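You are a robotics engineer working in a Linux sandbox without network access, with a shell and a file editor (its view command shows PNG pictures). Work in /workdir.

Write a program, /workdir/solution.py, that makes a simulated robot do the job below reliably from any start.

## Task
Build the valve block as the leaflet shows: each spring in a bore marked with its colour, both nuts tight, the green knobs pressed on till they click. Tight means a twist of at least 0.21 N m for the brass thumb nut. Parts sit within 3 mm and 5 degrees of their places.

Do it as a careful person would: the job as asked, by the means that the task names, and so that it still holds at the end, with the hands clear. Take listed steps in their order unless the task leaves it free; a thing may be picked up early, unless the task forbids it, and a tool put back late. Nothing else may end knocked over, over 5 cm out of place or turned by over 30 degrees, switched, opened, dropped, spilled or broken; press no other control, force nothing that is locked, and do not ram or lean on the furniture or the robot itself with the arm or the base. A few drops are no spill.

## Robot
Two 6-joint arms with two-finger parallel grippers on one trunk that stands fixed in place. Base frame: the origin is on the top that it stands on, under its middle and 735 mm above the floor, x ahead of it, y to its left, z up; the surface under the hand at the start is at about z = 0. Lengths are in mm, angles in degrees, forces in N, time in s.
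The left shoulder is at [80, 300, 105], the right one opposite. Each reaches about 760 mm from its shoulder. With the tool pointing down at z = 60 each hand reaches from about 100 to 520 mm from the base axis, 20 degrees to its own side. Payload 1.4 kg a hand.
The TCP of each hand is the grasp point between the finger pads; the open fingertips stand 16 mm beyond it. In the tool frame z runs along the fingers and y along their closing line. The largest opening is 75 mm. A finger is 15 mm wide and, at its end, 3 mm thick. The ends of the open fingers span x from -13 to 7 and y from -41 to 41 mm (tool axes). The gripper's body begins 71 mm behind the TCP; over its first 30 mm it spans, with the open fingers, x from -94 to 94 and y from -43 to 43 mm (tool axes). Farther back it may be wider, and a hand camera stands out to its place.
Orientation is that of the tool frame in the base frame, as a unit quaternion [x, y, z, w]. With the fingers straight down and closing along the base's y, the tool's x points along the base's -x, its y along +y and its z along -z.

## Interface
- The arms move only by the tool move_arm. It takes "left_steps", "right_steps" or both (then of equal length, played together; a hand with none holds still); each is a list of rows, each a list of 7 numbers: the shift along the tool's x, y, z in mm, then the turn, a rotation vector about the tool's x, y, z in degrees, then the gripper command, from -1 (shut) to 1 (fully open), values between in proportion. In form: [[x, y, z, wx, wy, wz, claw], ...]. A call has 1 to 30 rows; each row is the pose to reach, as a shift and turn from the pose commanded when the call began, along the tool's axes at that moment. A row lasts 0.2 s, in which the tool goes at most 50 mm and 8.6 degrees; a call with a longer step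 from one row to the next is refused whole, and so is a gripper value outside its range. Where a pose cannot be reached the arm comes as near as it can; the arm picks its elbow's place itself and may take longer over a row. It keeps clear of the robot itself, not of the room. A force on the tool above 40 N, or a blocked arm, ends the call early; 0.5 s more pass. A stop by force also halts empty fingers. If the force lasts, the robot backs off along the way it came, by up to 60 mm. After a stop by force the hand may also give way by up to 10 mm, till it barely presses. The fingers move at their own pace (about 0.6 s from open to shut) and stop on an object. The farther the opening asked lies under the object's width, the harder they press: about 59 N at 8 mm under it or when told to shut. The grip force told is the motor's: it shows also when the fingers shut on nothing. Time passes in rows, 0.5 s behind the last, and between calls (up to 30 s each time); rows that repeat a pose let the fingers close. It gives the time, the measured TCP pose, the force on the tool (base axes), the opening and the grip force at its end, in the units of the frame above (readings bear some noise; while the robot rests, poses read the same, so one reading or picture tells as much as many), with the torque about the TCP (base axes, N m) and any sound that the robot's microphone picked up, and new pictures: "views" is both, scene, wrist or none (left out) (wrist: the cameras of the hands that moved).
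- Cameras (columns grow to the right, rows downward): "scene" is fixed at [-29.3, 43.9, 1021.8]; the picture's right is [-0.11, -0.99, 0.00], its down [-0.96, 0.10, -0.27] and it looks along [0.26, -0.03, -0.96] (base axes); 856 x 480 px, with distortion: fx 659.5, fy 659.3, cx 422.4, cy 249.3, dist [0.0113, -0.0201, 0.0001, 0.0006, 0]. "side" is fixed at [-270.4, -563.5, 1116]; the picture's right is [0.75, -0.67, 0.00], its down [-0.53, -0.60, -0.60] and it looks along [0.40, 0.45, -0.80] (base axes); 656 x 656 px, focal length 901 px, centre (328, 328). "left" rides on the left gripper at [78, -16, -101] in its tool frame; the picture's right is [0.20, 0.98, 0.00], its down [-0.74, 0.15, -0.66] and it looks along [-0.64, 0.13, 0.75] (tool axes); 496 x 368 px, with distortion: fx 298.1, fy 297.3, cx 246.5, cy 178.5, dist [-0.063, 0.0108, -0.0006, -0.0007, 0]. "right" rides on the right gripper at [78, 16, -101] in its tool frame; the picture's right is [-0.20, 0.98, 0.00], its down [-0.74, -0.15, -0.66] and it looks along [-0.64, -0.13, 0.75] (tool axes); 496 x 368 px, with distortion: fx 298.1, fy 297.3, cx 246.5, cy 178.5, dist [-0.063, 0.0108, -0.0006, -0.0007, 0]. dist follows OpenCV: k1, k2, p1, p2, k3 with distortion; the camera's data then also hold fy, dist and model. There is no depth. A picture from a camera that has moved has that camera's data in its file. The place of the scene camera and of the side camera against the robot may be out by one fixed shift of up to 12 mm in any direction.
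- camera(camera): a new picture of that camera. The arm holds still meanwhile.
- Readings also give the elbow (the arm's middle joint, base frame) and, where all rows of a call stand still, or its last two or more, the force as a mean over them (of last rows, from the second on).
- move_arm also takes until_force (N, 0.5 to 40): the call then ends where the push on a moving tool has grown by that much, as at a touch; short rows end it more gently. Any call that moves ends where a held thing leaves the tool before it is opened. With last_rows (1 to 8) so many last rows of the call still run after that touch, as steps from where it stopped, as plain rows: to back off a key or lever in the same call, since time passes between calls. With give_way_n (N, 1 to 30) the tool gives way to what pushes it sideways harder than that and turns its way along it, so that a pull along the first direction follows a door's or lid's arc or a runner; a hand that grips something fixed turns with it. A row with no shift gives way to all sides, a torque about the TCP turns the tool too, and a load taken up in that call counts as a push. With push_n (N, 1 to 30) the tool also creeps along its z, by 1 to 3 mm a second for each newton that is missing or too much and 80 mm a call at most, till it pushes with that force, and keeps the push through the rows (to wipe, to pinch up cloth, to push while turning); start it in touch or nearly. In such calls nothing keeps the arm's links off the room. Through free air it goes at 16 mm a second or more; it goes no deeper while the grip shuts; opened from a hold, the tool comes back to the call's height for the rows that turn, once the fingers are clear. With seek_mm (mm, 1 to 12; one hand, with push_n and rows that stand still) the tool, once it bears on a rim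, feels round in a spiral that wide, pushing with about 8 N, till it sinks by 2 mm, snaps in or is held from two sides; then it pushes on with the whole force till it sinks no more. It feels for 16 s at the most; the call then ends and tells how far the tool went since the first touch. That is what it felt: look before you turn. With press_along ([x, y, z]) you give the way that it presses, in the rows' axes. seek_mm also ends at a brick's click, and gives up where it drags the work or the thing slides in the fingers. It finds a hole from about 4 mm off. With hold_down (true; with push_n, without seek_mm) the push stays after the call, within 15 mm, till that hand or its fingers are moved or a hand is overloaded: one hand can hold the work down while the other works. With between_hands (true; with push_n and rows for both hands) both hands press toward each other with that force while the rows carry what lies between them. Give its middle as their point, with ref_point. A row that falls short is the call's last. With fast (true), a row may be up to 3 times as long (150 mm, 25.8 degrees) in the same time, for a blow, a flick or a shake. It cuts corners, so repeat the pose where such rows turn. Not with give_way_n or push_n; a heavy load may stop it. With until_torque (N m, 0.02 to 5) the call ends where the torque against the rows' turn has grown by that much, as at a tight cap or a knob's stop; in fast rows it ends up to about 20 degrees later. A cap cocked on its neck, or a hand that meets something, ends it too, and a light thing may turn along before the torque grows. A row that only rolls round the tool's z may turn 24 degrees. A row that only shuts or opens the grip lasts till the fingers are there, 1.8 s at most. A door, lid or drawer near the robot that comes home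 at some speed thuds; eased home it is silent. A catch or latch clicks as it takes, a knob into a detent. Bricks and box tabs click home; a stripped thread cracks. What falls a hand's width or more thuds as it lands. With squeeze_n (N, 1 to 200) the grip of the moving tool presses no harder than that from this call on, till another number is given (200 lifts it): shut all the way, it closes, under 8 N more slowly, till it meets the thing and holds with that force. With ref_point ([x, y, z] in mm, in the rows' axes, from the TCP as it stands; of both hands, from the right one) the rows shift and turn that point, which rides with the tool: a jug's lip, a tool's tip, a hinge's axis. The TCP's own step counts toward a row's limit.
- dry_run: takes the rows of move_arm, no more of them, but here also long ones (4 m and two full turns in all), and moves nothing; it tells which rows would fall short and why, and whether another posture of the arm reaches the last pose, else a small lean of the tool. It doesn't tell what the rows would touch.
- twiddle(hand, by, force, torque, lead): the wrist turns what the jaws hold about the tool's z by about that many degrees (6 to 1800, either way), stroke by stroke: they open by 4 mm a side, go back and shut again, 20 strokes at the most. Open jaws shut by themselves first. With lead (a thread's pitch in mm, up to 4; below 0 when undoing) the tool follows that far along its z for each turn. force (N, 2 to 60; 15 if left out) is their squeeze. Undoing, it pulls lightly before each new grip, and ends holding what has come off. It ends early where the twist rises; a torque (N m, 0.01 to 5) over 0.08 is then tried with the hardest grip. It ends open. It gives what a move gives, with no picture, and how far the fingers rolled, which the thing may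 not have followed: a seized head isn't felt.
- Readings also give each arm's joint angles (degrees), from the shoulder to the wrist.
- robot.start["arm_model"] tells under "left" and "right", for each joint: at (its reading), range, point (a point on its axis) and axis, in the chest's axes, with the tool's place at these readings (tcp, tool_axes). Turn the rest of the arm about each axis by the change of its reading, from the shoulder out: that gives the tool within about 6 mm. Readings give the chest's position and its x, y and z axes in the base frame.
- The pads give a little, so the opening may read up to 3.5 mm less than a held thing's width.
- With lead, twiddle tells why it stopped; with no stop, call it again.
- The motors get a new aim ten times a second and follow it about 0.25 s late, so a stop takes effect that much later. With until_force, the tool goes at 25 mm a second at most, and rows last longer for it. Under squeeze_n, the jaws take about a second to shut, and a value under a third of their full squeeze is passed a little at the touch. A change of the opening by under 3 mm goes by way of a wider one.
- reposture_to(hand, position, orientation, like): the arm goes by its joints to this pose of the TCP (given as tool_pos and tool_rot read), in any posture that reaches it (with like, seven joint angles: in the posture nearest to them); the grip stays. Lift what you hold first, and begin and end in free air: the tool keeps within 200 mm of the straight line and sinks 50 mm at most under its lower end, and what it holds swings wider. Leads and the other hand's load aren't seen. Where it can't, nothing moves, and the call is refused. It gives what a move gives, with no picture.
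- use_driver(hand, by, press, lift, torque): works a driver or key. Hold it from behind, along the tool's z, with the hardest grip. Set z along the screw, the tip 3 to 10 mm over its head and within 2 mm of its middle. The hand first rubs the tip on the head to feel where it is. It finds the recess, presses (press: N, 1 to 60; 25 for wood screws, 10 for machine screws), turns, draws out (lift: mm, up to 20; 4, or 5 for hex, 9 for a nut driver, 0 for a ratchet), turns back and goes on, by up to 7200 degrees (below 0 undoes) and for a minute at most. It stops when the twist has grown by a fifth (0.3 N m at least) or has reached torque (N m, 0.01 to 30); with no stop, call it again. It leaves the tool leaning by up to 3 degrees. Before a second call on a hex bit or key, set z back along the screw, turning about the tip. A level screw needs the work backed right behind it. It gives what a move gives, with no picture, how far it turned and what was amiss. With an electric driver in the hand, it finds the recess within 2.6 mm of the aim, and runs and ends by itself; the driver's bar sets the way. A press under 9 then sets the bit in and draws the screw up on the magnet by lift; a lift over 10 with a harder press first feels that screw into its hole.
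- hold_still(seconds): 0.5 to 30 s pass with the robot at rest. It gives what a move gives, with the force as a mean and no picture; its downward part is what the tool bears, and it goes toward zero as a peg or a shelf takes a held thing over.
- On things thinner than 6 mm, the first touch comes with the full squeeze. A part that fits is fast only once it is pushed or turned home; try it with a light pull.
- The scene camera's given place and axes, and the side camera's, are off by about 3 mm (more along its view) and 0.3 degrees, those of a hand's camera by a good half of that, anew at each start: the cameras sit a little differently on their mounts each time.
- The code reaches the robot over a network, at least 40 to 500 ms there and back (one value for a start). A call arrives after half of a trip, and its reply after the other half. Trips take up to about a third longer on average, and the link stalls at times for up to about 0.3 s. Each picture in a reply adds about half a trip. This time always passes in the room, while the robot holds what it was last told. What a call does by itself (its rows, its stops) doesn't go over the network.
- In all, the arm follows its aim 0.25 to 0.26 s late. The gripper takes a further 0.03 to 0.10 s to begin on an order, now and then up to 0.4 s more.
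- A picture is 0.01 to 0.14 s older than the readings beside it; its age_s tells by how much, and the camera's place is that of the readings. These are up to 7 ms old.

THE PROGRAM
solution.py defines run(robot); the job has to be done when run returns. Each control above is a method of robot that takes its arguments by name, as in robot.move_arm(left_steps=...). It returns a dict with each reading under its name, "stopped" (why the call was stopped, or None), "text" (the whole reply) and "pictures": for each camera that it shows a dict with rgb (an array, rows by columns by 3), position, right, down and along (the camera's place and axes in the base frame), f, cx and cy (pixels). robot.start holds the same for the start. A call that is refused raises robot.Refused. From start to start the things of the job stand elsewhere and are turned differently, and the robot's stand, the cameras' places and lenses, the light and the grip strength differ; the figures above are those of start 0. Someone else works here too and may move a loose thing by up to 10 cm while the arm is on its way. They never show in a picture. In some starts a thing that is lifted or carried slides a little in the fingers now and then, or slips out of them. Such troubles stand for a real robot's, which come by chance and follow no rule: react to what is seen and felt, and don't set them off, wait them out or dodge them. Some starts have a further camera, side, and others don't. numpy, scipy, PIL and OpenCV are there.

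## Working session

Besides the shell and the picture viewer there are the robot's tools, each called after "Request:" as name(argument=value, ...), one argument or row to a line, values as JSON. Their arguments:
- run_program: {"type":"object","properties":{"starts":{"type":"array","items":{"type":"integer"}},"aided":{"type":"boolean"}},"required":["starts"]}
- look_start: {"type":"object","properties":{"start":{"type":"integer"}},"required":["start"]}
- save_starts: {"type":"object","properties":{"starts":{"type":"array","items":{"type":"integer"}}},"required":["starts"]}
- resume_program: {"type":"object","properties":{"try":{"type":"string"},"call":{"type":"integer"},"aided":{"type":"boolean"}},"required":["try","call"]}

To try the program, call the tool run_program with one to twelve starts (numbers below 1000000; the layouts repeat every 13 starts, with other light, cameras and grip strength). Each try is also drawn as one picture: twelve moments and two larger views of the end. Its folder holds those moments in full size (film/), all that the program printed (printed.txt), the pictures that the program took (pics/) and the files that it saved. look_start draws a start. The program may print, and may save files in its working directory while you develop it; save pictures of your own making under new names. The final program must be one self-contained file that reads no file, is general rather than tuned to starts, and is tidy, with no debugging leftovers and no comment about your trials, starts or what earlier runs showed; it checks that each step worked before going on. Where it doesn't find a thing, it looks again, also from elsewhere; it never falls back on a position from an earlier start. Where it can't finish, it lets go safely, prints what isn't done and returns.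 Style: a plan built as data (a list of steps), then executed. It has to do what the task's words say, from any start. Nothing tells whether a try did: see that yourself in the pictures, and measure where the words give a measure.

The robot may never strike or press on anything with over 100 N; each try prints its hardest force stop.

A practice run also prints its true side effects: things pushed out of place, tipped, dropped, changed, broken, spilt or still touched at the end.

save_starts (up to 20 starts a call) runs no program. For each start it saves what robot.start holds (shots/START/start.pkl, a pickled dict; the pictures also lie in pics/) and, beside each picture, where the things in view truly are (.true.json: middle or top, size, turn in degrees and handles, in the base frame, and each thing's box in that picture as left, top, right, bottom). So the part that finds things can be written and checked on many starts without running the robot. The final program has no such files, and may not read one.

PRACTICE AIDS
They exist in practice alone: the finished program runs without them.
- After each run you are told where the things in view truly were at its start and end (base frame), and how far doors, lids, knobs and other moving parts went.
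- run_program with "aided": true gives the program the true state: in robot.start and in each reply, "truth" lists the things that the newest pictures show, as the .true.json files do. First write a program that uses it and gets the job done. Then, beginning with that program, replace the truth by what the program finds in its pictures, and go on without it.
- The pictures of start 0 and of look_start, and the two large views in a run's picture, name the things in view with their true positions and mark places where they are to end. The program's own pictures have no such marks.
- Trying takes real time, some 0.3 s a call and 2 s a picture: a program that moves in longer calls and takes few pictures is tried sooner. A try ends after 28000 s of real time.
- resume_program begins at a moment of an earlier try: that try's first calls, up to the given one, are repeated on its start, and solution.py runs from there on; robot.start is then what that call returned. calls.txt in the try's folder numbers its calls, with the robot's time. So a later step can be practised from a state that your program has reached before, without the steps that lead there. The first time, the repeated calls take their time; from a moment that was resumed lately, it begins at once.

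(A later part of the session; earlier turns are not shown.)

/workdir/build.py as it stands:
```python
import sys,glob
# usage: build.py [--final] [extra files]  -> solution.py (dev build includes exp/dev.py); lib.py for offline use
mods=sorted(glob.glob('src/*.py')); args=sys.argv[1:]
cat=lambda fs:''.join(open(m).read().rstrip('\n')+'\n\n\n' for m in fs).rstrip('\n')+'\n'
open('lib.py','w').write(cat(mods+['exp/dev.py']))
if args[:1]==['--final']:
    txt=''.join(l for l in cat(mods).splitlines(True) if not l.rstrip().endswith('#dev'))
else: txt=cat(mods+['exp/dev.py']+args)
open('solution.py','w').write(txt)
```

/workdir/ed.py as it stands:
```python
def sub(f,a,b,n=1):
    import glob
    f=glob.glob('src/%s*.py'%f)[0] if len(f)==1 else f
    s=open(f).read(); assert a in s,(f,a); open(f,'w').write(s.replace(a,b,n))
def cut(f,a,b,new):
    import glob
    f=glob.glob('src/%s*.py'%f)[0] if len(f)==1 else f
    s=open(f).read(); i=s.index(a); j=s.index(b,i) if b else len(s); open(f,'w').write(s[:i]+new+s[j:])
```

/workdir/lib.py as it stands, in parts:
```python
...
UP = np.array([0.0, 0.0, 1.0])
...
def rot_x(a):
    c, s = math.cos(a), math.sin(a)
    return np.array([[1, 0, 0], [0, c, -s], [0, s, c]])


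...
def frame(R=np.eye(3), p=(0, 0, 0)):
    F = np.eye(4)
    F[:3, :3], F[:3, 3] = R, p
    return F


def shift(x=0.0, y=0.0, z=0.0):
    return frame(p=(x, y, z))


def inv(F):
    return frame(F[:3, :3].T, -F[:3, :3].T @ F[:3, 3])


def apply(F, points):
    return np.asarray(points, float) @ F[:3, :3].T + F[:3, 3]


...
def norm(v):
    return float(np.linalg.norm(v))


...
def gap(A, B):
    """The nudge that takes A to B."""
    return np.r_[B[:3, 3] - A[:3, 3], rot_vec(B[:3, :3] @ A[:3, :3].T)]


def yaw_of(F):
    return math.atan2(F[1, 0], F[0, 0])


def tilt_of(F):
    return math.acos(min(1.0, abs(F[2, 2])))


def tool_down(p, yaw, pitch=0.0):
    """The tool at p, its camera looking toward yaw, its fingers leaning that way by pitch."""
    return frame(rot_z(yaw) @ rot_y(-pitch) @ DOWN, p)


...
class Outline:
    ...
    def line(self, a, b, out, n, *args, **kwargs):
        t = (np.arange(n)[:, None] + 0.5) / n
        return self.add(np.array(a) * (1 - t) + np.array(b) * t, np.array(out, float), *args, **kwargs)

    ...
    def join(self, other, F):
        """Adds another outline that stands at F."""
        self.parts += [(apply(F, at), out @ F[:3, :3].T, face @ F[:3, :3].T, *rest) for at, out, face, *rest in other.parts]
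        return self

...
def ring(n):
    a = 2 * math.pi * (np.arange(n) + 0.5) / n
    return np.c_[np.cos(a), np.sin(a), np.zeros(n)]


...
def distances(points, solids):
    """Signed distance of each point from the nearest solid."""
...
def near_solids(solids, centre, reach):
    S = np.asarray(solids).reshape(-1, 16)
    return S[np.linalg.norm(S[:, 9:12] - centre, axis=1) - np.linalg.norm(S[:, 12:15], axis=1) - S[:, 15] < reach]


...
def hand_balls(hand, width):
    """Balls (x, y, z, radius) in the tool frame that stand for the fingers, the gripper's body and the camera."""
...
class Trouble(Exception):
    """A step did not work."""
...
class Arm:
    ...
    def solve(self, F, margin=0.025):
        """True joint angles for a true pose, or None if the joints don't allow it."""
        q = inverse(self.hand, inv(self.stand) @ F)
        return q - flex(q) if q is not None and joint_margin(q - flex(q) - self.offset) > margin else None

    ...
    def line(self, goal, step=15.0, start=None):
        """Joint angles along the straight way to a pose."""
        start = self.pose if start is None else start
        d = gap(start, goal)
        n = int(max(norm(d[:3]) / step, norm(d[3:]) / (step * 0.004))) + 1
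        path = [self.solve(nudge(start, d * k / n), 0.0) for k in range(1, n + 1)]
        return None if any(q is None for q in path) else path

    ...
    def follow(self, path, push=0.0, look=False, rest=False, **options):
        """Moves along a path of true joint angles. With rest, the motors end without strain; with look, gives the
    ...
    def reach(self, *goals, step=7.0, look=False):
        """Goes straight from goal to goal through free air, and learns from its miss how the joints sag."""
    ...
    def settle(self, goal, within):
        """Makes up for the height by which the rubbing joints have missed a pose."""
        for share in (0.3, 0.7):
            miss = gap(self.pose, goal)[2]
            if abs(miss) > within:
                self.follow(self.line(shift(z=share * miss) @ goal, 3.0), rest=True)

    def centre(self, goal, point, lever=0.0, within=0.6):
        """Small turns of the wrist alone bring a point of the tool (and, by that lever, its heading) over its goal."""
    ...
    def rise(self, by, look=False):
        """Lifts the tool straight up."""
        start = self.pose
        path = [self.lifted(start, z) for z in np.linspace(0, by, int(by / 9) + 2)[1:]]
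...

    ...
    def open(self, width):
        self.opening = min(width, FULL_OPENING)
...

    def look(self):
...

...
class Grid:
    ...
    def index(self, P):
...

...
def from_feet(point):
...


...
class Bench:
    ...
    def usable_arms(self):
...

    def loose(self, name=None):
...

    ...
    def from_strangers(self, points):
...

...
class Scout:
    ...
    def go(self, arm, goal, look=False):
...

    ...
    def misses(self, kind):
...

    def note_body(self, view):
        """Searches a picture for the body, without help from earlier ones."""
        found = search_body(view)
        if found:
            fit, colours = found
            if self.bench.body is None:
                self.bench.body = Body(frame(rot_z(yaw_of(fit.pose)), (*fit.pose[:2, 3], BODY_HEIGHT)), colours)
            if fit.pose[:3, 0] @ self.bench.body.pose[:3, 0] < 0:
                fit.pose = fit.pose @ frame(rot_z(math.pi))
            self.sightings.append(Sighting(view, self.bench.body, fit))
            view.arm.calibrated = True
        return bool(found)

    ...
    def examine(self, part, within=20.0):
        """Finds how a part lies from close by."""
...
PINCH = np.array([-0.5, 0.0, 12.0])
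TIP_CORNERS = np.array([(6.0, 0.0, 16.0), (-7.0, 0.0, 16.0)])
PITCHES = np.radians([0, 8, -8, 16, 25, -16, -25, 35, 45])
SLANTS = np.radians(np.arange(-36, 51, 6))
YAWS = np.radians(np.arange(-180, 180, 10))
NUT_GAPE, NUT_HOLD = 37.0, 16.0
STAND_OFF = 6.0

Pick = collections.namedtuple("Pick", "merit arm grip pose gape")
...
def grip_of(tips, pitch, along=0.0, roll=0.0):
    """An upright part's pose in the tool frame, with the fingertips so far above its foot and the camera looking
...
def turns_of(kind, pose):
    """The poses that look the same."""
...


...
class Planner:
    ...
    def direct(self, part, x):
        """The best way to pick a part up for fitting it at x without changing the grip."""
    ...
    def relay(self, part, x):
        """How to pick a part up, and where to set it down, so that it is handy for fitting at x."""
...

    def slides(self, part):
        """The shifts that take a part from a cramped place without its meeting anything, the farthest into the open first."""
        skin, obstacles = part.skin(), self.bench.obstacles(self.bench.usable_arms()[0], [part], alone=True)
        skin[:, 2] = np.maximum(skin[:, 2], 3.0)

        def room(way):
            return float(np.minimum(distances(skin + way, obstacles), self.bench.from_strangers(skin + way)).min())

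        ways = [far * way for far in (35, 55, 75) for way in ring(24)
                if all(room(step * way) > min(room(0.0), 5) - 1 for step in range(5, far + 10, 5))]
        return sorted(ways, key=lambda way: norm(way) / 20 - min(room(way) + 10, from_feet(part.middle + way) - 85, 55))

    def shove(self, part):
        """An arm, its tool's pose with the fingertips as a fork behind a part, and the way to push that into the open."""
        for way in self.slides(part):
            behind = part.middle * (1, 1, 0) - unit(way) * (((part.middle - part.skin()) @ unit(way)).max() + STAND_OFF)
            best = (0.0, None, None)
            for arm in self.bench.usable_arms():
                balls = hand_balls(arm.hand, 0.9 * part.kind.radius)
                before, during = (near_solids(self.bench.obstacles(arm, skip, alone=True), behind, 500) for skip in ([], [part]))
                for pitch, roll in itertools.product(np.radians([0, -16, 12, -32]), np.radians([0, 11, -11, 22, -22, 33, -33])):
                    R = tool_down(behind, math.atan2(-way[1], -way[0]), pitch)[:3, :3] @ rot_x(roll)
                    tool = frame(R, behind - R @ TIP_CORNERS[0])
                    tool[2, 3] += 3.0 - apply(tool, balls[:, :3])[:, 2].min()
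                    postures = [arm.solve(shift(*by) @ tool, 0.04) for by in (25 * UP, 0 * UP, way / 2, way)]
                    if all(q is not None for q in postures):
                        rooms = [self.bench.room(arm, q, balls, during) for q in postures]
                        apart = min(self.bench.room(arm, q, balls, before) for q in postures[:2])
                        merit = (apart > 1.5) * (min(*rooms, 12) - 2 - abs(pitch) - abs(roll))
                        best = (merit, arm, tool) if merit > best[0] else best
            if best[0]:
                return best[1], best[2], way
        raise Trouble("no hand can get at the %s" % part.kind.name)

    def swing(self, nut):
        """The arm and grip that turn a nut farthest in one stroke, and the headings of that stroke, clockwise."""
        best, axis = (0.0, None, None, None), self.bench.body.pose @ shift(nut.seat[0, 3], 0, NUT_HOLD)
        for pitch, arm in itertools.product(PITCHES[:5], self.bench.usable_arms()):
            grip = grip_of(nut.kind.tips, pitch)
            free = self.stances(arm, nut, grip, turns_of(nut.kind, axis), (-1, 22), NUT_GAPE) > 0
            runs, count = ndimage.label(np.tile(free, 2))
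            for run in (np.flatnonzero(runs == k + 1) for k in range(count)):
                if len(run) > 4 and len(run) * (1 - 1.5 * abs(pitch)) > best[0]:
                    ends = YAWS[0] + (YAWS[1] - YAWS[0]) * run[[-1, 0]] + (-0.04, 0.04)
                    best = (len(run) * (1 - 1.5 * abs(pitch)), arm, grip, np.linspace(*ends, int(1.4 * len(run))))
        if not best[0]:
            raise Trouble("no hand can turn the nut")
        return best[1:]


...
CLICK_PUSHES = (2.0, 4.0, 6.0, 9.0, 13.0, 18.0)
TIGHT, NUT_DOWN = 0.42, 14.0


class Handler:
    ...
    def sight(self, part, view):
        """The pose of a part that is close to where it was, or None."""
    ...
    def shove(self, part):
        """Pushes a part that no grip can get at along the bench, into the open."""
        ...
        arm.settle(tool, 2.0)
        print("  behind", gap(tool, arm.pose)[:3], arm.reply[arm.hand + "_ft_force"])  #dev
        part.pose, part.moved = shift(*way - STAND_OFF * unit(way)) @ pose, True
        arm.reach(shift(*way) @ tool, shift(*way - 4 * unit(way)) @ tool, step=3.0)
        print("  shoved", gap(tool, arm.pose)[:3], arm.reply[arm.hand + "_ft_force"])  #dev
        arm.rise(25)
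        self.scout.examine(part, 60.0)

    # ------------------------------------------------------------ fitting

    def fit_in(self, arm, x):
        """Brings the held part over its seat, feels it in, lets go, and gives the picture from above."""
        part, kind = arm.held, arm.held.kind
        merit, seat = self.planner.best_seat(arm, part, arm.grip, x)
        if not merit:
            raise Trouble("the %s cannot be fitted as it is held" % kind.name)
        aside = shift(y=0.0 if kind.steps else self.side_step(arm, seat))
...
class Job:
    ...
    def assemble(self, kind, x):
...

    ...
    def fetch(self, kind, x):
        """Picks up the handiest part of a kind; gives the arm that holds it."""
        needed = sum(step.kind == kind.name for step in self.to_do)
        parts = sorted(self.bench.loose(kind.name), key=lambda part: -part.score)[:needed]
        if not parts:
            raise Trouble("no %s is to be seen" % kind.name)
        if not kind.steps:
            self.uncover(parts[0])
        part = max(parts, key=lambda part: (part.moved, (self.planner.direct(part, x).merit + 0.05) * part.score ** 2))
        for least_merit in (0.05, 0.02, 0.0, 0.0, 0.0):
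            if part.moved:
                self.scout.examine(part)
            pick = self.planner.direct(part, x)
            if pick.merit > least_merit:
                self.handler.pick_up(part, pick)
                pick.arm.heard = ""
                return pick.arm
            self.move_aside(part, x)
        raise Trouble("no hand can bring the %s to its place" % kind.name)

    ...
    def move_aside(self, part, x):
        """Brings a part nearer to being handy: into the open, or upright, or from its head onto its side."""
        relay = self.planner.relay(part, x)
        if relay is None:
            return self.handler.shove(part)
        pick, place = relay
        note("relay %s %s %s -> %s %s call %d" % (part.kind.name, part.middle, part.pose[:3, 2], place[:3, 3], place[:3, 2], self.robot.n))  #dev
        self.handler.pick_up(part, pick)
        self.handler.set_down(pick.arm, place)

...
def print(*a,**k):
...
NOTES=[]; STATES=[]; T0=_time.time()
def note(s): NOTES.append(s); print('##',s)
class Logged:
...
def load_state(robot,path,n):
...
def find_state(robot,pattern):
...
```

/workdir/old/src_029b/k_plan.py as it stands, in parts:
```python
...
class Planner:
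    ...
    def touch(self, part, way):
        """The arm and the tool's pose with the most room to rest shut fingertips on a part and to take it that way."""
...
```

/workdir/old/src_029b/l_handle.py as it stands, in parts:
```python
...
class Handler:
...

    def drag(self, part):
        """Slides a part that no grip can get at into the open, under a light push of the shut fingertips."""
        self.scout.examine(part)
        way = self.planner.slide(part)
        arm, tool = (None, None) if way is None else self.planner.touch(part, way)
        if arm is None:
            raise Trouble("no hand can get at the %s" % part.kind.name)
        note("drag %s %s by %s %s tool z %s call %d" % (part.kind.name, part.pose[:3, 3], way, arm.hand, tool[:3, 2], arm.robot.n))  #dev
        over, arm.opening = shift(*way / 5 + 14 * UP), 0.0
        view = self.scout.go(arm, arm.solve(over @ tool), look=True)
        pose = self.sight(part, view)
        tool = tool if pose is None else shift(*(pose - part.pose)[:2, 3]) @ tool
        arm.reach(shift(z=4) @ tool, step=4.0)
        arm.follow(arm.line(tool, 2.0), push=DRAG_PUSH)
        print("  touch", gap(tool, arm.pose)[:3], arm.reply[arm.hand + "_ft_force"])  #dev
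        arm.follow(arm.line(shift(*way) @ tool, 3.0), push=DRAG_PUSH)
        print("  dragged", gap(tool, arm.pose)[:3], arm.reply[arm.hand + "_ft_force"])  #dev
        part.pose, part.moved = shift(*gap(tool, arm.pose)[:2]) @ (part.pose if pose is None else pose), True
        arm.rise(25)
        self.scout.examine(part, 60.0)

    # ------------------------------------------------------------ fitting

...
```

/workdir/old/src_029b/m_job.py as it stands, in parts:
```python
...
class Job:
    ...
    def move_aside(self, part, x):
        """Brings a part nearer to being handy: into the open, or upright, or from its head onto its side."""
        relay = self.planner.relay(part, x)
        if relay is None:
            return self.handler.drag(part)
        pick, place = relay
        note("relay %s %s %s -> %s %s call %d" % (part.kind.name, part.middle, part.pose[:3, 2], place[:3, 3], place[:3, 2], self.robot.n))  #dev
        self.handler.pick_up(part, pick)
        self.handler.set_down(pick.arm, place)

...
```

```bash
cd /workdir && cp -r src old/src_031 && cat > e.py <<'E'
from ed import *
sub('k','PITCHES = np.radians([0, 8, -8, 16, 25, -16, -25, 35, 45])','PITCHES = np.radians([0, 8, -8, 16, 25, -16, -25, 35, -33, 45])')
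sub('k','STAND_OFF = 6.0\n','DRAG_GAPE = 24.0\n')
cut('k','    def slides(self, part):','    def swing(self, nut):','''    def slides(self, part):
        """The shifts that take a part from a cramped place without its meeting anything, the farthest into the open first."""
        skin, obstacles = part.skin(), self.bench.obstacles(self.bench.usable_arms()[0], [part], alone=True)
        skin[:, 2] = np.maximum(skin[:, 2], 3.0)

        def room(way):
            return float(np.minimum(distances(skin + way, obstacles), self.bench.from_strangers(skin + way)).min())

        ways = [36 * way for way in ring(24) if all(room(step * way) > min(room(0.0), 5) - 1 for step in range(5, 45, 5))]
        return sorted(ways, key=lambda way: -min(room(way) + 10, from_feet(part.middle + way) - 85))[:6]

    def drag(self, part):
        """An arm, its tool's pose with the edge of a finger's pad resting on a part, and the way to draw that into the open."""
        top, touches = part.middle * (1, 1, 0) + part.skin()[:, 2].max() * UP, []
        for arm in self.bench.usable_arms():
            obstacles, balls = near_solids(self.bench.obstacles(arm, [part], alone=True), top, 500), hand_balls(arm.hand, DRAG_GAPE)
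            room = functools.partial(self.bench.room, arm, balls=balls, obstacles=obstacles)
            for pitch, roll, yaw in itertools.product(np.radians([0, -16, -28, 16, 30, 45]), np.radians([10, -10, 20, -20]), YAWS):
                R = tool_down(top, yaw, pitch)[:3, :3] @ rot_x(roll)
                edge = np.average(TIP_CORNERS, 0, np.exp(-TIP_CORNERS @ R[2])) + (0, math.copysign(DRAG_GAPE / 2, R[2, 1]), 0)
                tool = frame(R, top - R @ edge)
                q = arm.solve(shift(z=-2) @ tool, 0.06)
                if q is not None and room(q) > 0:
                    touches.append((min(room(q), 10) - 2 * abs(pitch) - 6 * abs(roll), arm, tool, room))
        for way, (_, arm, tool, room) in itertools.product(self.slides(part), sorted(touches, key=lambda touch: -touch[0])[:12]):
            postures = [arm.solve(shift(*by) @ tool, 0.04) for by in (way / 2, way, way / 4 + 16 * UP)]
            if all(q is not None and room(q) > 0 for q in postures):
                return arm, tool, way
        raise Trouble("no hand can get at the %s" % part.kind.name)

''')
cut('l','    def shove(self, part):','    # ------------------------------------------------------------ fitting','''    def drag(self, part):
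        """Slides a part that no grip can get at into the open, under a light push of one fingertip."""
        self.scout.examine(part)
        arm, tool, way = self.planner.drag(part)
        note("drag %s %s by %s %s tool z %s call %d" % (part.kind.name, part.pose[:3, 3], way, arm.hand, tool[:3, 2], arm.robot.n))  #dev
        arm.opening = DRAG_GAPE
        pose = self.sight(part, self.scout.go(arm, arm.solve(shift(*way / 4 + 16 * UP) @ tool), look=True))
        pose = part.pose if pose is None else pose
        tool = shift(*(pose - part.pose)[:2, 3]) @ tool
        arm.reach(shift(z=4) @ tool, step=4.0)
        arm.settle(shift(z=4) @ tool, 1.5)
        arm.centre(shift(z=4) @ tool, PINCH)
        arm.follow(arm.line(tool, 2.0), push=DRAG_PUSH)
        print("  touch", gap(tool, arm.pose)[:3], arm.reply[arm.hand + "_ft_force"])  #dev
        arm.follow(arm.line(shift(*way) @ tool, 2.5), push=DRAG_PUSH)
        print("  dragged", gap(tool, arm.pose)[:3], arm.reply[arm.hand + "_ft_force"])  #dev
        arm.look()  #dev
        part.pose, part.moved = shift(*gap(tool, arm.pose)[:2]) @ pose, True
        arm.rise(25)
        self.scout.examine(part, 60.0)

''')
sub('l','TIGHT, NUT_DOWN = 0.42, 14.0\n','TIGHT, NUT_DOWN = 0.42, 14.0\nDRAG_PUSH = 3.5\n')
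sub('m','self.handler.shove(part)','self.handler.drag(part)')
sub('j','''    def note_body(self, view):''','''    def forget_doubtful(self):
        """Drops what looked faintly like a part, on bare wood, where all parts of that kind are known."""
        bench = self.bench
        bench.parts = [p for p in bench.parts if p.score > 0.3 or self.misses(p.kind) or not bench.bare[bench.grid.index(p.middle)]]

    def note_body(self, view):''')
sub('m','''        needed = sum(step.kind == kind.name for step in self.to_do)
''','''        self.scout.forget_doubtful()
        needed = sum(step.kind == kind.name for step in self.to_do)
''')
sub('m','for least_merit in (0.05, 0.02, 0.0, 0.0, 0.0):','for least_merit in (0.05, 0.02, 0.0, 0.0, 0.0, 0.0):')
E
python3 e.py && python3 build.py && cat > t35.py <<'E'
from dv import *
import pickle,sys,time
for s,n in ((70,403),(66,684),(74,577),(76,268),(77,240)):
    job=load_state(None,'runs/029_start%d/states.pkl'%s,n); b=job.bench; job.scout.forget_doubtful()
    for part in b.loose():
        if from_feet(part.middle)<120 and part.score>.6:
            x=job.to_do[0].x; t=time.time(); d=job.planner.direct(part,x)
            print(s,part.kind.name,part.middle,'direct',d.merit, d.merit and np.degrees(tilt_of(d.grip)),'relay',job.planner.relay(part,x) is not None,time.time()-t)
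            t=time.time()
            try:
                arm,tool,way=job.planner.drag(part)
                print('   drag',arm.hand,tool[:3,:3].T.ravel(),way,b.room(arm,arm.solve(tool),hand_balls(arm.hand,24.),b.obstacles(arm,[part],alone=True)),time.time()-t)
                part.pose=shift(*way*.8)@part.pose
                print('   then direct',job.planner.direct(part,x).merit)
            except Trouble as e: print(e)
E
python3 t35.py
```

```text
70 nut [ 140. -316.    8.] direct 0.0 0.0 relay False 6.222986936569214
   drag right [-0.48 -0.83 -0.28 -0.86  0.39  0.33 -0.17  0.4  -0.9 ] [35.69 -4.7   0.  ] 2.398809694692723 1.6777338981628418
   then direct 0.8679159517113422
66 knob [  72.  -418.     7.5] direct 0.0 0.0 relay False 6.916887998580933
   drag right [-1.    0.    0.    0.    0.94  0.34  0.    0.34 -0.94] [ -4.7  -35.69   0.  ] 5.290650161837107 1.4971950054168701
   then direct 0.9465680255381678
74 knob [ 126.  -248.     7.5] direct 0.19790147233422173 25.000000000000004 relay True 8.587308645248413
   drag right [-0.62  0.74  0.28  0.66  0.68 -0.33 -0.43 -0.02 -0.9 ] [28.56 21.92  0.  ] 8.86089052138458 1.8110170364379883
   then direct 0.841136215315291
76 nut [ 148. -300.    8.] direct 0.06843869873774992 25.000000000000004 relay True 7.931581497192383
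   drag right [-0.74  0.62  0.28  0.6   0.79 -0.17 -0.32  0.04 -0.95] [35.69  4.7   0.  ] 10.235924769084875 1.5925438404083252
   then direct 0.9032882259420087
77 nut [122. 376.   8.] direct 0.13364420290449472 33.0 relay True 7.1441330909729
   drag left [-0.5   0.87  0.    0.85  0.49 -0.17 -0.15 -0.09 -0.98] [28.56 21.92  0.  ] 10.356617835538202 1.8982338905334473
   then direct 0.9777412859206749
```

```bash
cd /workdir && cat > exp/e24.py <<'E'


def run(robot):
    robot=Logged(robot); path,n=find_state(robot,'029_*'); job=load_state(robot,path,n)
    b,H,sc=job.bench,job.handler,job.scout; sc.forget_doubtful()
    part=min((p for p in b.loose() if p.score>.6),key=lambda p:from_feet(p.middle))
    try:
        for k in range(2):
            before=part.middle; H.drag(part); builtins.print(part.kind.name,'moved',part.middle-before,part.pose[:3,2],robot.n)
            if norm(part.middle-before)>15: break
        job.assemble(part.kind,job.to_do[0].x); builtins.print('fitted',robot.n)
    except Trouble as e: builtins.print('ERR',e,robot.n)
    builtins.print('\n'.join(NOTES))
E
python3 build.py exp/e24.py
```

```text
(no output)
```

Request:
resume_program(
  try="029_start70",
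  call=403,
)

```text
start 70: the program ran to its end; ended at 1717 s after 138 calls; force stops 0; side effects: none; picture: runs/032_start70/film.png
truly, at the start (base frame, mm): valve liner middle [173.0, -152.0, 22.0], turned 137.0 degrees; valve spring middle [252.0, -412.0, 29.0], turned -105.0 degrees; valve spool middle [313.0, -387.0, 37.0], turned -105.0 degrees; valve liner middle [404.0, -118.0, 22.0], turned -130.0 degrees; valve spring middle [263.0, -373.0, 29.0], turned -105.0 degrees; valve spool middle [303.0, -426.0, 37.0], turned -105.0 degrees; valve liner middle [188.0, -38.0, 22.0], turned -126.0 degrees; valve spring middle [242.0, -451.0, 29.0], turned -105.0 degrees; valve spool middle [292.0, -464.0, 37.0], turned -105.0 degrees; valve liner middle [247.0, 139.0, 22.0], turned 95.0 degrees; valve spring middle [232.0, -489.0, 29.0], turned -105.0 degrees; valve spool middle [282.0, -503.0, 37.0], turned -105.0 degrees; fibre gasket middle [343.0, 43.0, 15.0], turned -84.0 degrees; valve cover middle [112.0, 39.0, 6.0], turned 88.0 degrees; spool knob middle [406.0, -473.0, 8.0], turned 165.0 degrees; spool knob middle [204.0, -224.0, 8.0], turned 15.0 degrees
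truly, at the end (base frame, mm): valve liner middle [260.0, -143.0, 30.0], turned 87.0 degrees; valve spring middle [260.0, -143.0, 17.0], turned -70.0 degrees; valve spool middle [260.0, -182.0, 58.0], turned -85.0 degrees; valve liner middle [260.0, -257.0, 30.0], turned -160.0 degrees; valve spring middle [260.0, -219.0, 17.0], turned -84.0 degrees; valve spool middle [259.0, -220.0, 58.0], turned -75.0 degrees; valve liner middle [260.0, -219.0, 30.0], turned 164.0 degrees; valve spring middle [260.0, -181.0, 17.0], turned -66.0 degrees; valve spool middle [260.0, -257.0, 58.0], turned -65.0 degrees; valve liner middle [260.0, -182.0, 30.0], turned 135.0 degrees; valve spring middle [260.0, -258.0, 17.0], turned -66.0 degrees; valve spool middle [260.0, -143.0, 58.0], turned -65.0 degrees; fibre gasket middle [260.0, -200.0, 51.0], turned -90.0 degrees; valve cover middle [260.0, -201.0, 58.0], turned 90.0 degrees; spool knob middle [406.0, -473.0, 8.0], turned 165.0 degrees; spool knob middle [204.0, -224.0, 8.0], turned 15.0 degrees
nut moved [-2.21 -5.63  0.  ] [-0.  0.  1.] 427
nut moved [ 0.84  1.38 -0.  ] [ 0. -0.  1.] 444
ERR the left arm was kept from its goal 541
drag nut [ 138.85 -319.63    0.01] by [35.69 -4.7   0.  ] right tool z [-0.17  0.4  -0.9 ] call 409
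drag nut [ 139.04 -322.5     0.01] by [ 33.26 -13.78   0.  ] right tool z [-0.32  0.04 -0.95] call 430
drag nut [ 138.77 -322.59    0.  ] by [ 33.26 -13.78   0.  ] right tool z [-0.32  0.04 -0.95] call 449
drag nut [ 139.11 -322.21    0.  ] by [ 33.26 -13.78   0.  ] right tool z [-0.32  0.04 -0.95] call 467
drag nut [ 139.78 -324.07    0.01] by [ 33.26 -13.78   0.  ] right tool z [-0.32  0.04 -0.95] call 485
drag nut [ 139.57 -322.9     0.  ] by [ 33.26 -13.78   0.  ] right tool z [-0.32  0.04 -0.95] call 503
drag nut [ 139.05 -320.84    0.  ] by [35.69 -4.7   0.  ] right tool z [-0.17  0.4  -0.9 ] call 525
```

Request:
resume_program(
  try="029_start66",
  call=684,
)

```text
start 66: the program ran to its end; ended at 1935 s after 30 calls; force stops 0; side effects: none; picture: runs/033_start66/film.png
truly, at the start (base frame, mm): valve liner middle [281.0, 170.0, 22.0], turned -31.0 degrees; valve spring middle [284.0, -321.0, 29.0], turned -71.0 degrees; valve spool middle [320.0, -266.0, 37.0], turned -71.0 degrees; valve liner middle [329.0, -170.0, 22.0], turned -123.0 degrees; valve spring middle [271.0, -283.0, 29.0], turned -71.0 degrees; valve spool middle [333.0, -304.0, 37.0], turned -71.0 degrees; valve liner middle [58.0, 131.0, 22.0], turned 140.0 degrees; valve spring middle [296.0, -359.0, 29.0], turned -71.0 degrees; valve spool middle [346.0, -342.0, 37.0], turned -71.0 degrees; valve liner middle [221.0, 251.0, 22.0], turned -178.0 degrees; valve spring middle [309.0, -396.0, 29.0], turned -71.0 degrees; valve spool middle [359.0, -380.0, 37.0], turned -71.0 degrees; fibre gasket middle [349.0, 151.0, 21.0], turned -86.0 degrees; valve cover middle [311.0, 325.0, 15.0], turned -96.0 degrees; spool knob middle [73.0, -172.0, 8.0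], turned 173.0 degrees; spool knob middle [475.0, -447.0, 8.0], turned -56.0 degrees
truly, at the end (base frame, mm): valve liner middle [260.0, -81.0, 30.0], turned -171.0 degrees; valve spring middle [260.0, -43.0, 17.0], turned -70.0 degrees; valve spool middle [260.0, -157.0, 58.0], turned -82.0 degrees; valve liner middle [260.0, -157.0, 30.0], turned -153.0 degrees; valve spring middle [260.0, -81.0, 17.0], turned -81.0 degrees; valve spool middle [260.0, -81.0, 58.0], turned -72.0 degrees; valve liner middle [260.0, -119.0, 30.0], turned -21.0 degrees; valve spring middle [259.0, -119.0, 17.0], turned -54.0 degrees; valve spool middle [260.0, -119.0, 58.0], turned -61.0 degrees; valve liner middle [260.0, -43.0, 30.0], turned 17.0 degrees; valve spring middle [259.0, -157.0, 17.0], turned -69.0 degrees; valve spool middle [261.0, -43.0, 58.0], turned -61.0 degrees; fibre gasket middle [260.0, -101.0, 51.0], turned -90.0 degrees; valve cover middle [260.0, -100.0, 58.0], turned 90.0 degrees; spool knob middle [260.0, -81.0, 88.0], turned -88.0 degrees; spool knob middle [260.0, -119.0, 88.0], turned -37.0 degrees
knob moved [ -2.12 -25.43   0.  ] [-0.  0.  1.] 700
fitted 714
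drag knob [  72.26 -418.66    0.  ] by [ -4.7  -35.69   0.  ] right tool z [ 0.    0.34 -0.94] call 689
```

```bash
cd /workdir && ls runs | tail -4 && grep -v "^  body\|^state" runs/032_start70/dev.txt | cut -c1-220 | head -50; cat t24.py; cat runs/033_start66/dev.txt | cut -c1-200 | head -14
```

```text
030_start0
031_start73
032_start70
033_start66
  examine nut [ 140. -316.    8.] [(0.76, array([ 138.85, -319.62,    8.01]), array([0., 0., 1.]), 13)] call 409
## drag nut [ 138.85 -319.63    0.01] by [35.69 -4.7   0.  ] right tool z [-0.17  0.4  -0.9 ] call 409
  sight nut 0.8 44 [ 0.27 -0.29  0.12] [ 0.03  0.01 -0.  ]
  touch [ 3.13 -1.86 -2.69] [0.8, 1.8, 5.1]
  dragged [14.67 -2.04  2.16] [-7.4, -1.4, 2.8]
  examine nut [ 153.79 -321.96    8.13] [(0.78, array([ 137.79, -321.63,    8.  ]), array([-0.,  0.,  1.]), -8)] call 427
  examine nut [ 137.79 -321.63    8.  ] [(0.76, array([ 139.04, -322.5 ,    8.01]), array([-0.,  0.,  1.]), 7)] call 430
## drag nut [ 139.04 -322.5     0.01] by [ 33.26 -13.78   0.  ] right tool z [-0.32  0.04 -0.95] call 430
  sight nut 0.7 32 [0.11 2.82 0.03] [-0. -0.  0.]
  touch [ 5.35 -1.74 -2.09] [0.7, 0.3, 6.0]
  dragged [ 38.07 -17.82  -5.65] [-2.0, 1.1, -0.6]
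  examine nut [ 177.22 -337.5     8.03] [(0.84, array([ 138.63, -320.25,    8.  ]), array([ 0., -0.,  1.]), 14)] call 444
  examine nut [ 138.63 -320.25    8.  ] [(0.8, array([ 138.77, -322.59,    8.  ]), array([-0.,  0.,  1.]), -14)] call 449
## drag nut [ 138.77 -322.59    0.  ] by [ 33.26 -13.78   0.  ] right tool z [-0.32  0.04 -0.95] call 449
  sight nut 0.87 40 [ 0.71  2.66 -0.02] [-0. -0.  0.]
  touch [ 5.19 -1.5  -1.99] [0.5, -0.8, 5.5]
  dragged [ 39.09 -17.19  -5.63] [-1.3, 0.3, -0.4]
  examine nut [ 178.56 -337.12    7.99] [(0.86, array([ 139.19, -320.33,    8.  ]), array([0., 0., 1.]), -6)] call 462
  examine nut [ 139.19 -320.33    8.  ] [(0.8, array([ 139.11, -322.21,    8.  ]), array([0., 0., 1.]), 15)] call 467
## drag nut [ 139.11 -322.21    0.  ] by [ 33.26 -13.78   0.  ] right tool z [-0.32  0.04 -0.95] call 467
  sight nut 0.76 34 [0.84 2.03 0.02] [-0.   -0.01 -0.  ]
  touch [ 5.91 -1.47 -2.29] [2.0, 0.3, 5.3]
  dragged [ 37.53 -17.72  -5.97] [-1.8, 1.1, 0.1]
  examine nut [ 177.48 -337.9     8.03] [(0.85, array([ 139.84, -321.38,    8.  ]), array([ 0., -0.,  1.]), 6)] call 480
  examine nut [ 139.84 -321.38    8.  ] [(0.79, array([ 139.78, -324.07,    8.01]), array([0., 0., 1.]), 21)] call 485
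## drag nut [ 139.78 -324.07    0.01] by [ 33.26 -13.78   0.  ] right tool z [-0.32  0.04 -0.95] call 485
  sight nut 0.78 35 [ 1.01  3.16 -0.04] [-0. -0.  0.]
  touch [ 5.9  -1.73 -2.3 ] [-0.2, 0.4, 5.3]
  dragged [ 38.13 -17.1   -5.63] [-2.6, 1.4, -1.1]
  examine nut [ 178.92 -338.01    7.97] [(0.87, array([ 140.17, -321.9 ,    8.  ]), array([0., 0., 1.]), 7)] call 498
  examine nut [ 140.17 -321.9     8.  ] [(0.8, array([ 139.57, -322.9 ,    8.  ]), array([0., 0., 1.]), 11)] call 503
## drag nut [ 139.57 -322.9     0.  ] by [ 33.26 -13.78   0.  ] right tool z [-0.32  0.04 -0.95] call 503
  sight nut 0.67 30 [1.27 0.69 0.  ] [-0.  0. -0.]
  touch [ 6.17 -1.4  -2.33] [2.0, 1.1, 5.7]
  dragged [ 39.49 -15.72  -5.59] [-1.1, 1.7, -0.9]
  examine nut [ 180.33 -337.93    8.01] [(0.8, array([ 140.46, -321.7 ,    8.  ]), array([-0., -0.,  1.]), -5)] call 520
  examine nut [ 140.46 -321.7     8.  ] [(0.76, array([ 139.05, -320.83,    8.  ]), array([0., 0., 1.]), 6)] call 525
## drag nut [ 139.05 -320.84    0.  ] by [35.69 -4.7   0.  ] right tool z [-0.17  0.4  -0.9 ] call 525
  sight nut 0.87 48 [ 1.54 -2.66  0.28] [ 0.04 -0.02  0.  ]
  touch [ 4.64 -1.75 -1.7 ] [2.0, 0.8, 4.7]
  dragged [14.93 -4.34  2.62] [-8.5, -4.1, 3.9]
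from dv import *
def resumed(d):
    L=load(d); st=pickle.load(open(d+'/states.pkl','rb')); job=load_state(None,d+'/states.pkl',10**6); V=[]
    n0=st[-1]['n']-(len(L)-1) if len(sys.argv)<99 else 0
    return L,job,n0
def views_at(d,n0,a,b):
    L=load(d); job=load_state(None,d+'/states.pkl',10**6); V=[]
    for n,(name,kw,r) in enumerate(L):
        for h in HANDS:
            if n and a<=n+n0<=b and h in r.get('pictures',{}):
                arm=job.bench.arms[h]
                k=n
                while 'left_tool_pos' not in L[k][2]: k-=1
                arm.take_readings(L[k][2]); v=arm.view(r['pictures'][h]); v.n=n+n0; V.append(v)
    return job,V
import sys
if __name__=='__main__':
    d,n0,a,b=sys.argv[1],*map(int,sys.argv[2:5]); job,V=views_at(d,n0,a,b)
    if len(sys.argv)>5: p=np.array(list(map(float,sys.argv[5:8]))); sheet([label(crop(v,p,40,3),v.n) for v in V],cols=4)
    else: sheet([label(v.rgb,v.n) for v in V],cols=4,scale=.6)
state /workdir/runs/029_start66/states.pkl 684 0.019759514699032157
  examine knob [  72.  -418.     7.5] [(0.97, array([  72.26, -418.66,    7.5 ]), array([-0., -0.,  1.]), 2)] call 689
## drag knob [  72.26 -418.66    0.  ] by [ -4.7  -35.69   0.  ] right tool z [ 0.    0.34 -0.94] call 689
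  sight knob 0.93 42 [0.48 0.91 0.31] [-0.03 -0.01 -0.  ]
  touch [ 1.15 -2.99  0.04] [-0.2, -0.8, 6.4]
  dragged [ -2.73 -28.27  -0.4 ] [0.3, 2.7, 4.1]
  examine knob [  70.01 -446.01    7.81] [(0.97, array([  69.88, -443.43,    7.5 ]), array([-0.,  0.,  1.]), -4)] call 700
  pick knob right merit 0.95 score 0.88 [  69.88 -443.43    0.  ] tilt 0 yaw -114 gape 40 call 700
  sight knob 0.94 49 [-0.44 -0.84  0.32] [0.01 0.   0.  ]
  reached [-0.75 -0.72  0.87]
  width 20.9 54.8 [-0.55  0.44  1.22]
  grip 0.85 22 [0.1  0.1  0.31] [ 0.   -0.01 -0.  ] w 20.9 | slid 0.96 25 [0.08 0.09 1.22] 5.5
  grip 1.0 26 [ 0.18  0.08 -0.12] [ 0.01 -0.01 -0.  ] w 20.9 | slid 1.0 26 [ 0.19  0.09 -0.2 ] -0.4
  body 0.87 288 [-0.14  0.7   0.08] [-0.11 -0.02 -0.09]
```

```bash
cd /workdir && python3 t24.py runs/032_start70 403 404 444 145 -320 10; grep -n '"nut"' src/h_parts.py; sed -n 1,60p src/h_parts.py
```

```text
123:    Kind("nut", 2, 16.0, 0.5, [(16.0, 13.4)], (0.0,), lambda top: nut_score(top.at(top.z - 2)), nut_outline,
# ---------------------------------------------------------------- the parts
# A part's frame lies in the middle of its foot, z up.

LINER_TOP, STEM_TOP = 2.0, 39.5


def liner_crown(eye):
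    return Outline().circle((0, 0, 42.2), 7.95, 24, "light", 1)


def liner_rings(eye):
    outline, front = liner_crown(eye), ring(40)[ring(40) @ unit(eye * (1, 1, 0)) > 0.3]
    for z in (6.0, 22.0, 38.0):
        outline.add(12.5 * front + z * UP, UP, "light", DARK_LINE, front)
    return outline


def liner_outline(eye):
    return liner_rings(eye).circle((0, 0, 42.2), 12.25, 30, "warmth", 1)


def liner_all_round(eye):
    outline = liner_rings(eye).circle((0, 0, 1.8), 7.95, 24, "light", 1, -UP)
    return outline.cylinder(eye, 2, 42, 12.3, "warmth", 1, ends=(False, False), weight=0.5)


def spool_crown(eye):
    return Outline().cylinder(eye, 39, 62.2, 3.6, "brass", ends=(False, True))


def spool_outline(eye):
    return Outline().cylinder(eye, 30, 62.2, 3.6, "brass", ends=(False, True))


def whole_spool_outline(eye):
    return spool_outline(eye).cylinder(eye, 0.8, 24.5, 7.4, "brass", ends=(True, False))


def spool_all_round(eye):
    return spool_outline(eye).cylinder(eye, 0.5, 8, 7.4, "brass", ends=(True, False)).cylinder(eye, 18, 24.5, 7.4, "brass", ends=(False, False))


def gasket_outline(eye):
    outline = plate_edges(Outline(), 1.5, "red", -1)
    for x in BORES:
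        outline.circle((x, 0, 1.5), 13.3, 24, "red", 1)
    for x in STUDS:
        outline.circle((x, 0, 1.5), 4.6, 12, "red", 1)
    return outline


def cover_crown(eye):
    return plate_edges(Outline(), 12.0, "sheen", -1)


def cover_outline(eye):
    outline = cover_crown(eye)
    for x in (*BORES, *STUDS):
        outline.circle((x, 0, 12.0), 5.9, 14, "light", 0)
    return outlineTraceback (most recent call last):
  File "/workdir/t24.py", line 18, in <module>
    d,n0,a,b=sys.argv[1],*map(int,sys.argv[2:5]); job,V=views_at(d,n0,a,b)
                                                        ~~~~~~~~^^^^^^^^^^
  File "/workdir/t24.py", line 7, in views_at
    L=load(d); job=load_state(None,d+'/states.pkl',10**6); V=[]
                   ~~~~~~~~~~^^^^^^^^^^^^^^^^^^^^^^^^^^^^
  File "/workdir/lib.py", line 2497, in load_state
    st=[s for s in pickle.load(open(path,'rb')) if s['n']<=n][-1]; arms={}
                               ~~~~^^^^^^^^^^^
FileNotFoundError: [Errno 2] No such file or directory: 'runs/032_start70/states.pkl'
```

View /workdir/v/a.png

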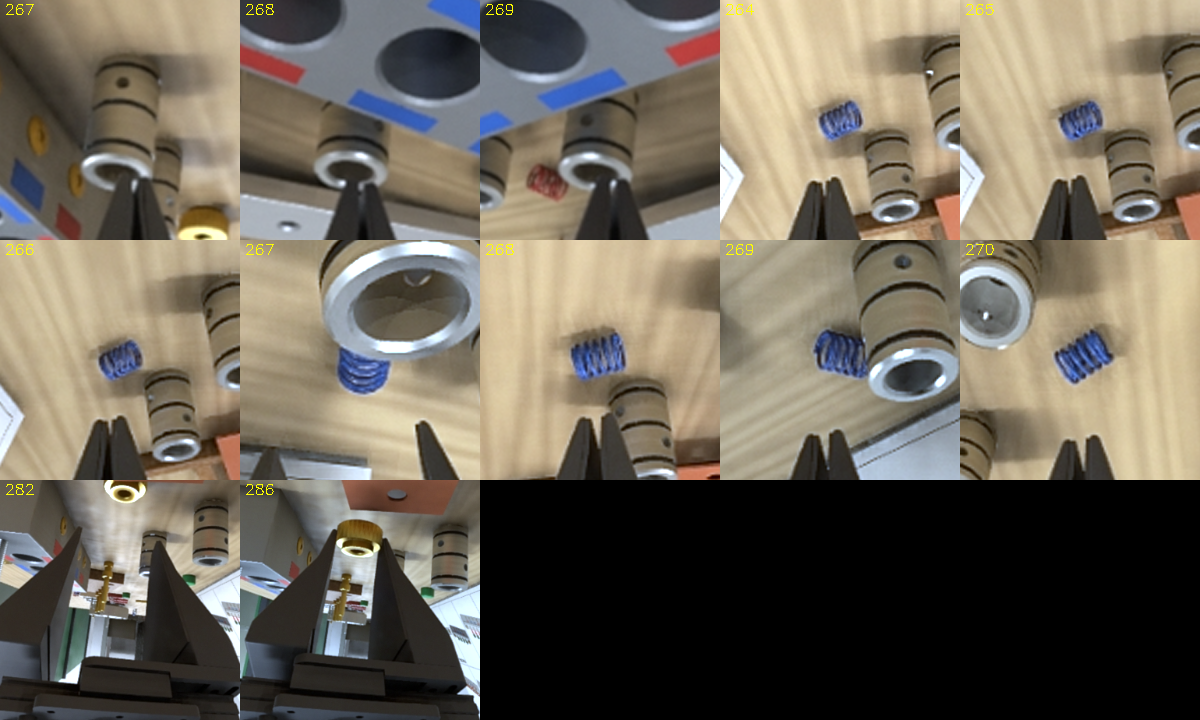

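```bash
cd /workdir && cp runs/029_start70/states.pkl runs/032_start70/ && python3 t24.py runs/032_start70 403 408 443 145 -320 10 && rm runs/032_start70/states.pkl; sed -n 60,135p src/h_parts.py
```

```text
    return outline


def nut_outline(eye):
    return Outline().cylinder(eye, 7, 15.5, 13.3, "brass")


def nut_all_round(eye):
    if eye[2] > 0:
        return nut_outline(eye).circle((0, 0, 15.5), 4.2, 16, "light", 1)
    outline = Outline().cylinder(eye, 7, 15.8, 13.3, "brass", ends=(False, True))
    return outline.circle((0, 0, 1.6), 4.0, 16, "light", 1, -UP).circle((0, 0, 1.6), 9.6, 24, "light", 0, -UP)


def knob_outline(eye):
    return Outline().cylinder(eye, 0.3, 13.2, 10.75, "green")


def knob_all_round(eye):
    return knob_outline(eye).circle((0, 0, 0.3), 4.2, 16, "light", 1, -UP)


class Kind:
    """A kind of part, of which the job takes count.
    steps: (height of the top, radius) of each round section; a plate has none. two_way: both its ends are alike.
    rests: the heights at which its foot may wait. look: what it is searched by as it waits; tint: a channel and the
    level above which it shows there, however it lies.
    outline, whole, crown, all_round: its edges as they show where it waits, in the hand, once fitted, and overturned.
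    tips, squeeze: how far above its foot the fingertips hold it, and how hard.
    mouth, depths, home: the heights of its foot above the body's top where it meets its seat, where its way down is
    checked, the last being where it is let go, and where it ends."""

    def __init__(self, name, count, height, weight, steps, rests, look, outline, tips, squeeze, mouth, depths, home,
                 whole=None, crown=None, all_round=None, tint=None, two_way=False):
        self.name, self.count, self.height, self.weight, self.steps, self.two_way = name, count, height, weight, steps, two_way
        self.rests, self.look, self.tint = rests, look, tint
        self.outline, self.whole, self.crown, self.all_round = outline, whole or outline, crown or outline, all_round or outline
        self.tips, self.squeeze = tips, squeeze
        self.mouth, self.depths, self.release, self.home = mouth, depths, depths[-1], home
        self.radius = max(r for _, r in steps) if steps else HALF_WIDTH
        self.width = 2 * steps[-1][1] if steps else 2 * HALF_WIDTH


def spring_kind(colour, level):
    return Kind(colour + " spring", 2, 18.0, 0.0, [(18.0, 7.0)], (RACK_HEIGHT, 0.0), lambda top: spring_score(top, colour + "ness", level),
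                lambda eye: Outline().cylinder(eye, 0.5, 16, 6.85, colour), tint=(colour + "ness", level + 0.03), two_way=True,
                tips=11.0, squeeze=35.0, mouth=LINER_TOP, depths=(-7.0,), home=-42.0)


RACK_HEIGHT, REST_HEIGHT = 20.0, 14.0
KINDS = {kind.name: kind for kind in (
    Kind("liner", 4, 44.0, 0.8, [(44.0, 12.5)], (0.0,), liner_score, liner_outline, crown=liner_crown,
         all_round=liner_all_round, tint=("ringed", 0.5), two_way=True,
         tips=28.0, squeeze=50.0, mouth=0.0, depths=(-8.0, -22.0), home=-42.0),
    spring_kind("red", 0.15),
    spring_kind("blue", 0.0),
    Kind("spool", 4, 63.0, 0.4, [(25.0, 7.5), (63.0, 3.5)], (5.0, 0.0), spool_score, spool_outline, whole=whole_spool_outline,
         crown=spool_crown, all_round=spool_all_round, tint=("brassness", 0.14),
         tips=40.0, squeeze=40.0, mouth=LINER_TOP, depths=(-6.0, -22.0), home=-23.5),
    Kind("gasket", 1, 2.0, 0.3, None, (REST_HEIGHT, 0.0), "orange", gasket_outline,
         tips=-2.5, squeeze=25.0, mouth=STUD_HEIGHT, depths=(24.0, 14.0, 3.5), home=0.0),
    Kind("cover", 1, 12.0, 3.6, None, (0.0, REST_HEIGHT + 2), "steel", cover_outline, crown=cover_crown,
         tips=2.5, squeeze=60.0, mouth=STEM_TOP, depths=(32.0, 24.0, 13.0, 2.5), home=2.0),
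    Kind("nut", 2, 16.0, 0.5, [(16.0, 13.4)], (0.0,), lambda top: nut_score(top.at(top.z - 2)), nut_outline,
         all_round=nut_all_round, tint=("brassness", 0.14),
         tips=6.0, squeeze=40.0, mouth=STUD_HEIGHT, depths=(24.0, 20.0), home=20.3),
    Kind("knob", 4, 15.0, 0.1, [(15.0, 11.0)], (0.0,), lambda top: knob_score(top.at(top.z - 6)), knob_outline,
         all_round=knob_all_round, tint=("greenness", 0.05),
         tips=3.0, squeeze=50.0, mouth=STEM_TOP, depths=(34.0,), home=30.0))}


class Part:
    """score: how sure it is that this is such a part; moved: it is no longer as it was found, and needs a close look;
    seat: its pose in the body's frame once it is fitted."""

    def __init__(self, kind, pose, score=1.0):
```

View /workdir/v/a.png

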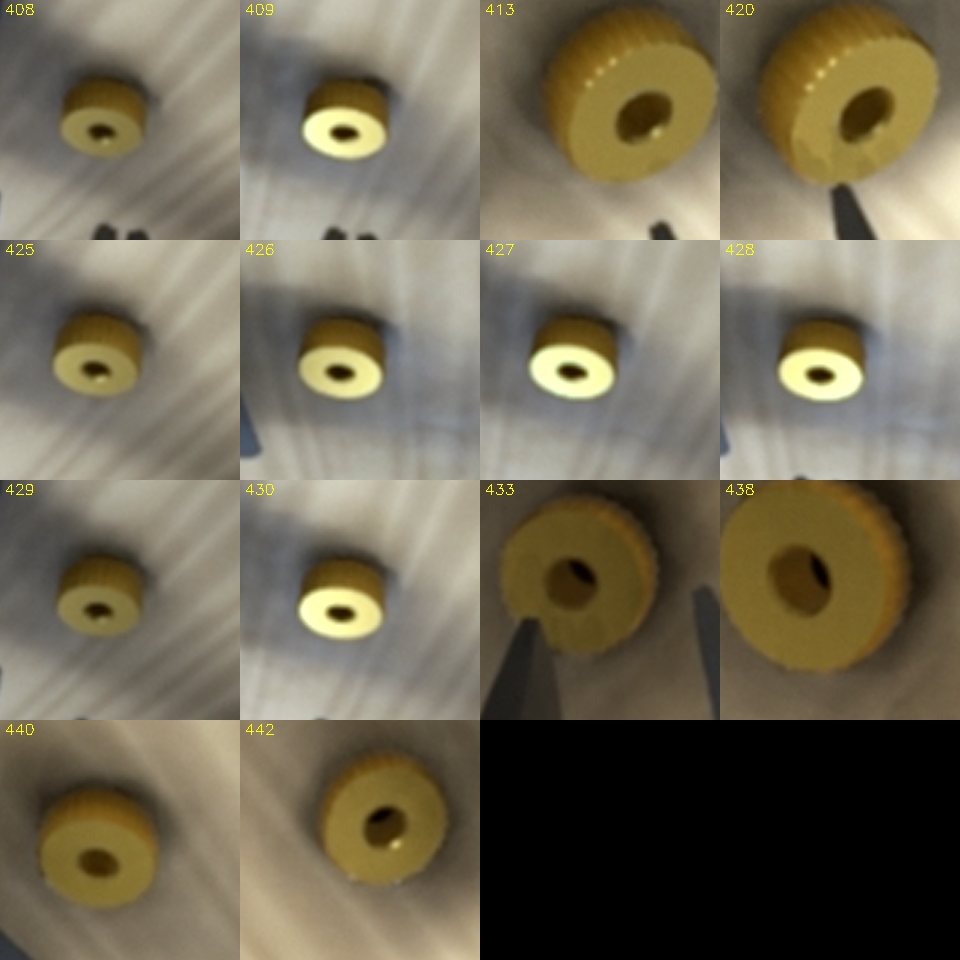

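```bash
cd /workdir && cat > t35.py <<'E'
from dv import *
import pickle,sys,time
for s,n in ((70,403),(66,684)):
    job=load_state(None,'runs/029_start%d/states.pkl'%s,n); b=job.bench; job.scout.forget_doubtful()
    for part in b.loose():
        if from_feet(part.middle)<120 and part.score>.6:
            if s==70: part.pose=shift(139,-320.5,0)
            print(s,part.kind.name,part.middle)
            arm=b.arms['right']
            obs=near_solids(b.obstacles(arm,[part],alone=True),part.middle,500); balls=hand_balls(arm.hand,part.kind.width+9)
            for along in (0,4,7,10,13):
                row=[]
                for pitch in np.radians([-45,-40,-33,-25,-16,-8]):
                    best=(-99,0,0)
                    grip=grip_of(part.kind.tips+2,pitch,along)
                    for pose in turns_of(part.kind,part.pose):
                        Q=[arm.solve(shift(z=z)@pose@inv(grip),.04) for z in (0,12,24)]
                        if all(q is not None for q in Q):
                            r=min(b.room(arm,q,balls,obs) for q in Q)
                            if r!=-1 and r>best[0]: best=(r,np.degrees(yaw_of(pose)),apply(inv(grip),TIP_CORNERS)[0,0])
                    row.append('%5.1f@%4.0f d%4.1f'%best)
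                print('  along',along,' | '.join(row))
E
python3 t35.py
```

```text
70 nut [ 139.  -320.5    8. ]
  along 0  -4.0@ -40 d-7.4 |  -4.9@ -50 d-7.6 |  -7.7@ -50 d-7.6 |  -6.8@ -60 d-7.6 |  -8.6@ -60 d-7.4 | -10.5@ -50 d-7.0
  along 4  -2.5@ -50 d-3.4 |  -2.5@ -50 d-3.6 |  -4.9@ -60 d-3.6 |  -3.2@ -60 d-3.6 |  -5.5@ -60 d-3.4 |  -8.8@ -50 d-3.0
  along 7  -2.5@ -50 d-0.4 |  -2.5@ -50 d-0.6 |  -2.1@ -60 d-0.6 |  -2.6@ -60 d-0.6 |  -4.4@ -60 d-0.4 |  -9.3@ -50 d 0.0
  along 10  -2.5@ -60 d 2.6 |  -2.5@ -60 d 2.4 |  -0.1@ -60 d 2.4 |  -2.1@ -60 d 2.4 |  -2.0@ -60 d 2.6 |  -7.8@ -60 d 3.0
  along 13  -2.5@ -60 d 5.6 |  -2.5@ -60 d 5.4 |   0.9@ -60 d 5.4 |  -0.3@ -70 d 5.4 |  -2.1@ -60 d 5.6 |  -5.0@ -60 d 6.0
66 knob [  72.  -418.     7.5]
  along 0  -4.9@ -90 d-7.4 |  -4.7@ -90 d-7.6 |  -4.2@ -90 d-7.6 |  -3.4@ -90 d-7.6 |  -4.8@-100 d-7.4 |  -7.5@-110 d-7.0
  along 4  -3.1@ -80 d-3.4 |  -0.7@ -90 d-3.6 |  -0.2@ -90 d-3.6 |   0.6@ -90 d-3.6 |  -0.8@-100 d-3.4 |  -3.7@-110 d-3.0
  along 7  -2.2@ -70 d-0.4 |   2.3@ -90 d-0.6 |   2.8@ -90 d-0.6 |   3.6@ -90 d-0.6 |   2.1@-100 d-0.4 |  -0.9@-110 d 0.0
  along 10  -1.5@ -60 d 2.6 |   5.3@ -90 d 2.4 |   5.8@ -90 d 2.4 |   6.6@ -90 d 2.4 |   4.3@-100 d 2.6 |   1.9@-110 d 3.0
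  along 13  -3.3@-120 d 5.6 |   8.3@ -90 d 5.4 |   8.8@ -90 d 5.4 |   9.6@ -90 d 5.4 |   6.2@-100 d 5.6 |   4.7@-110 d 6.0
```

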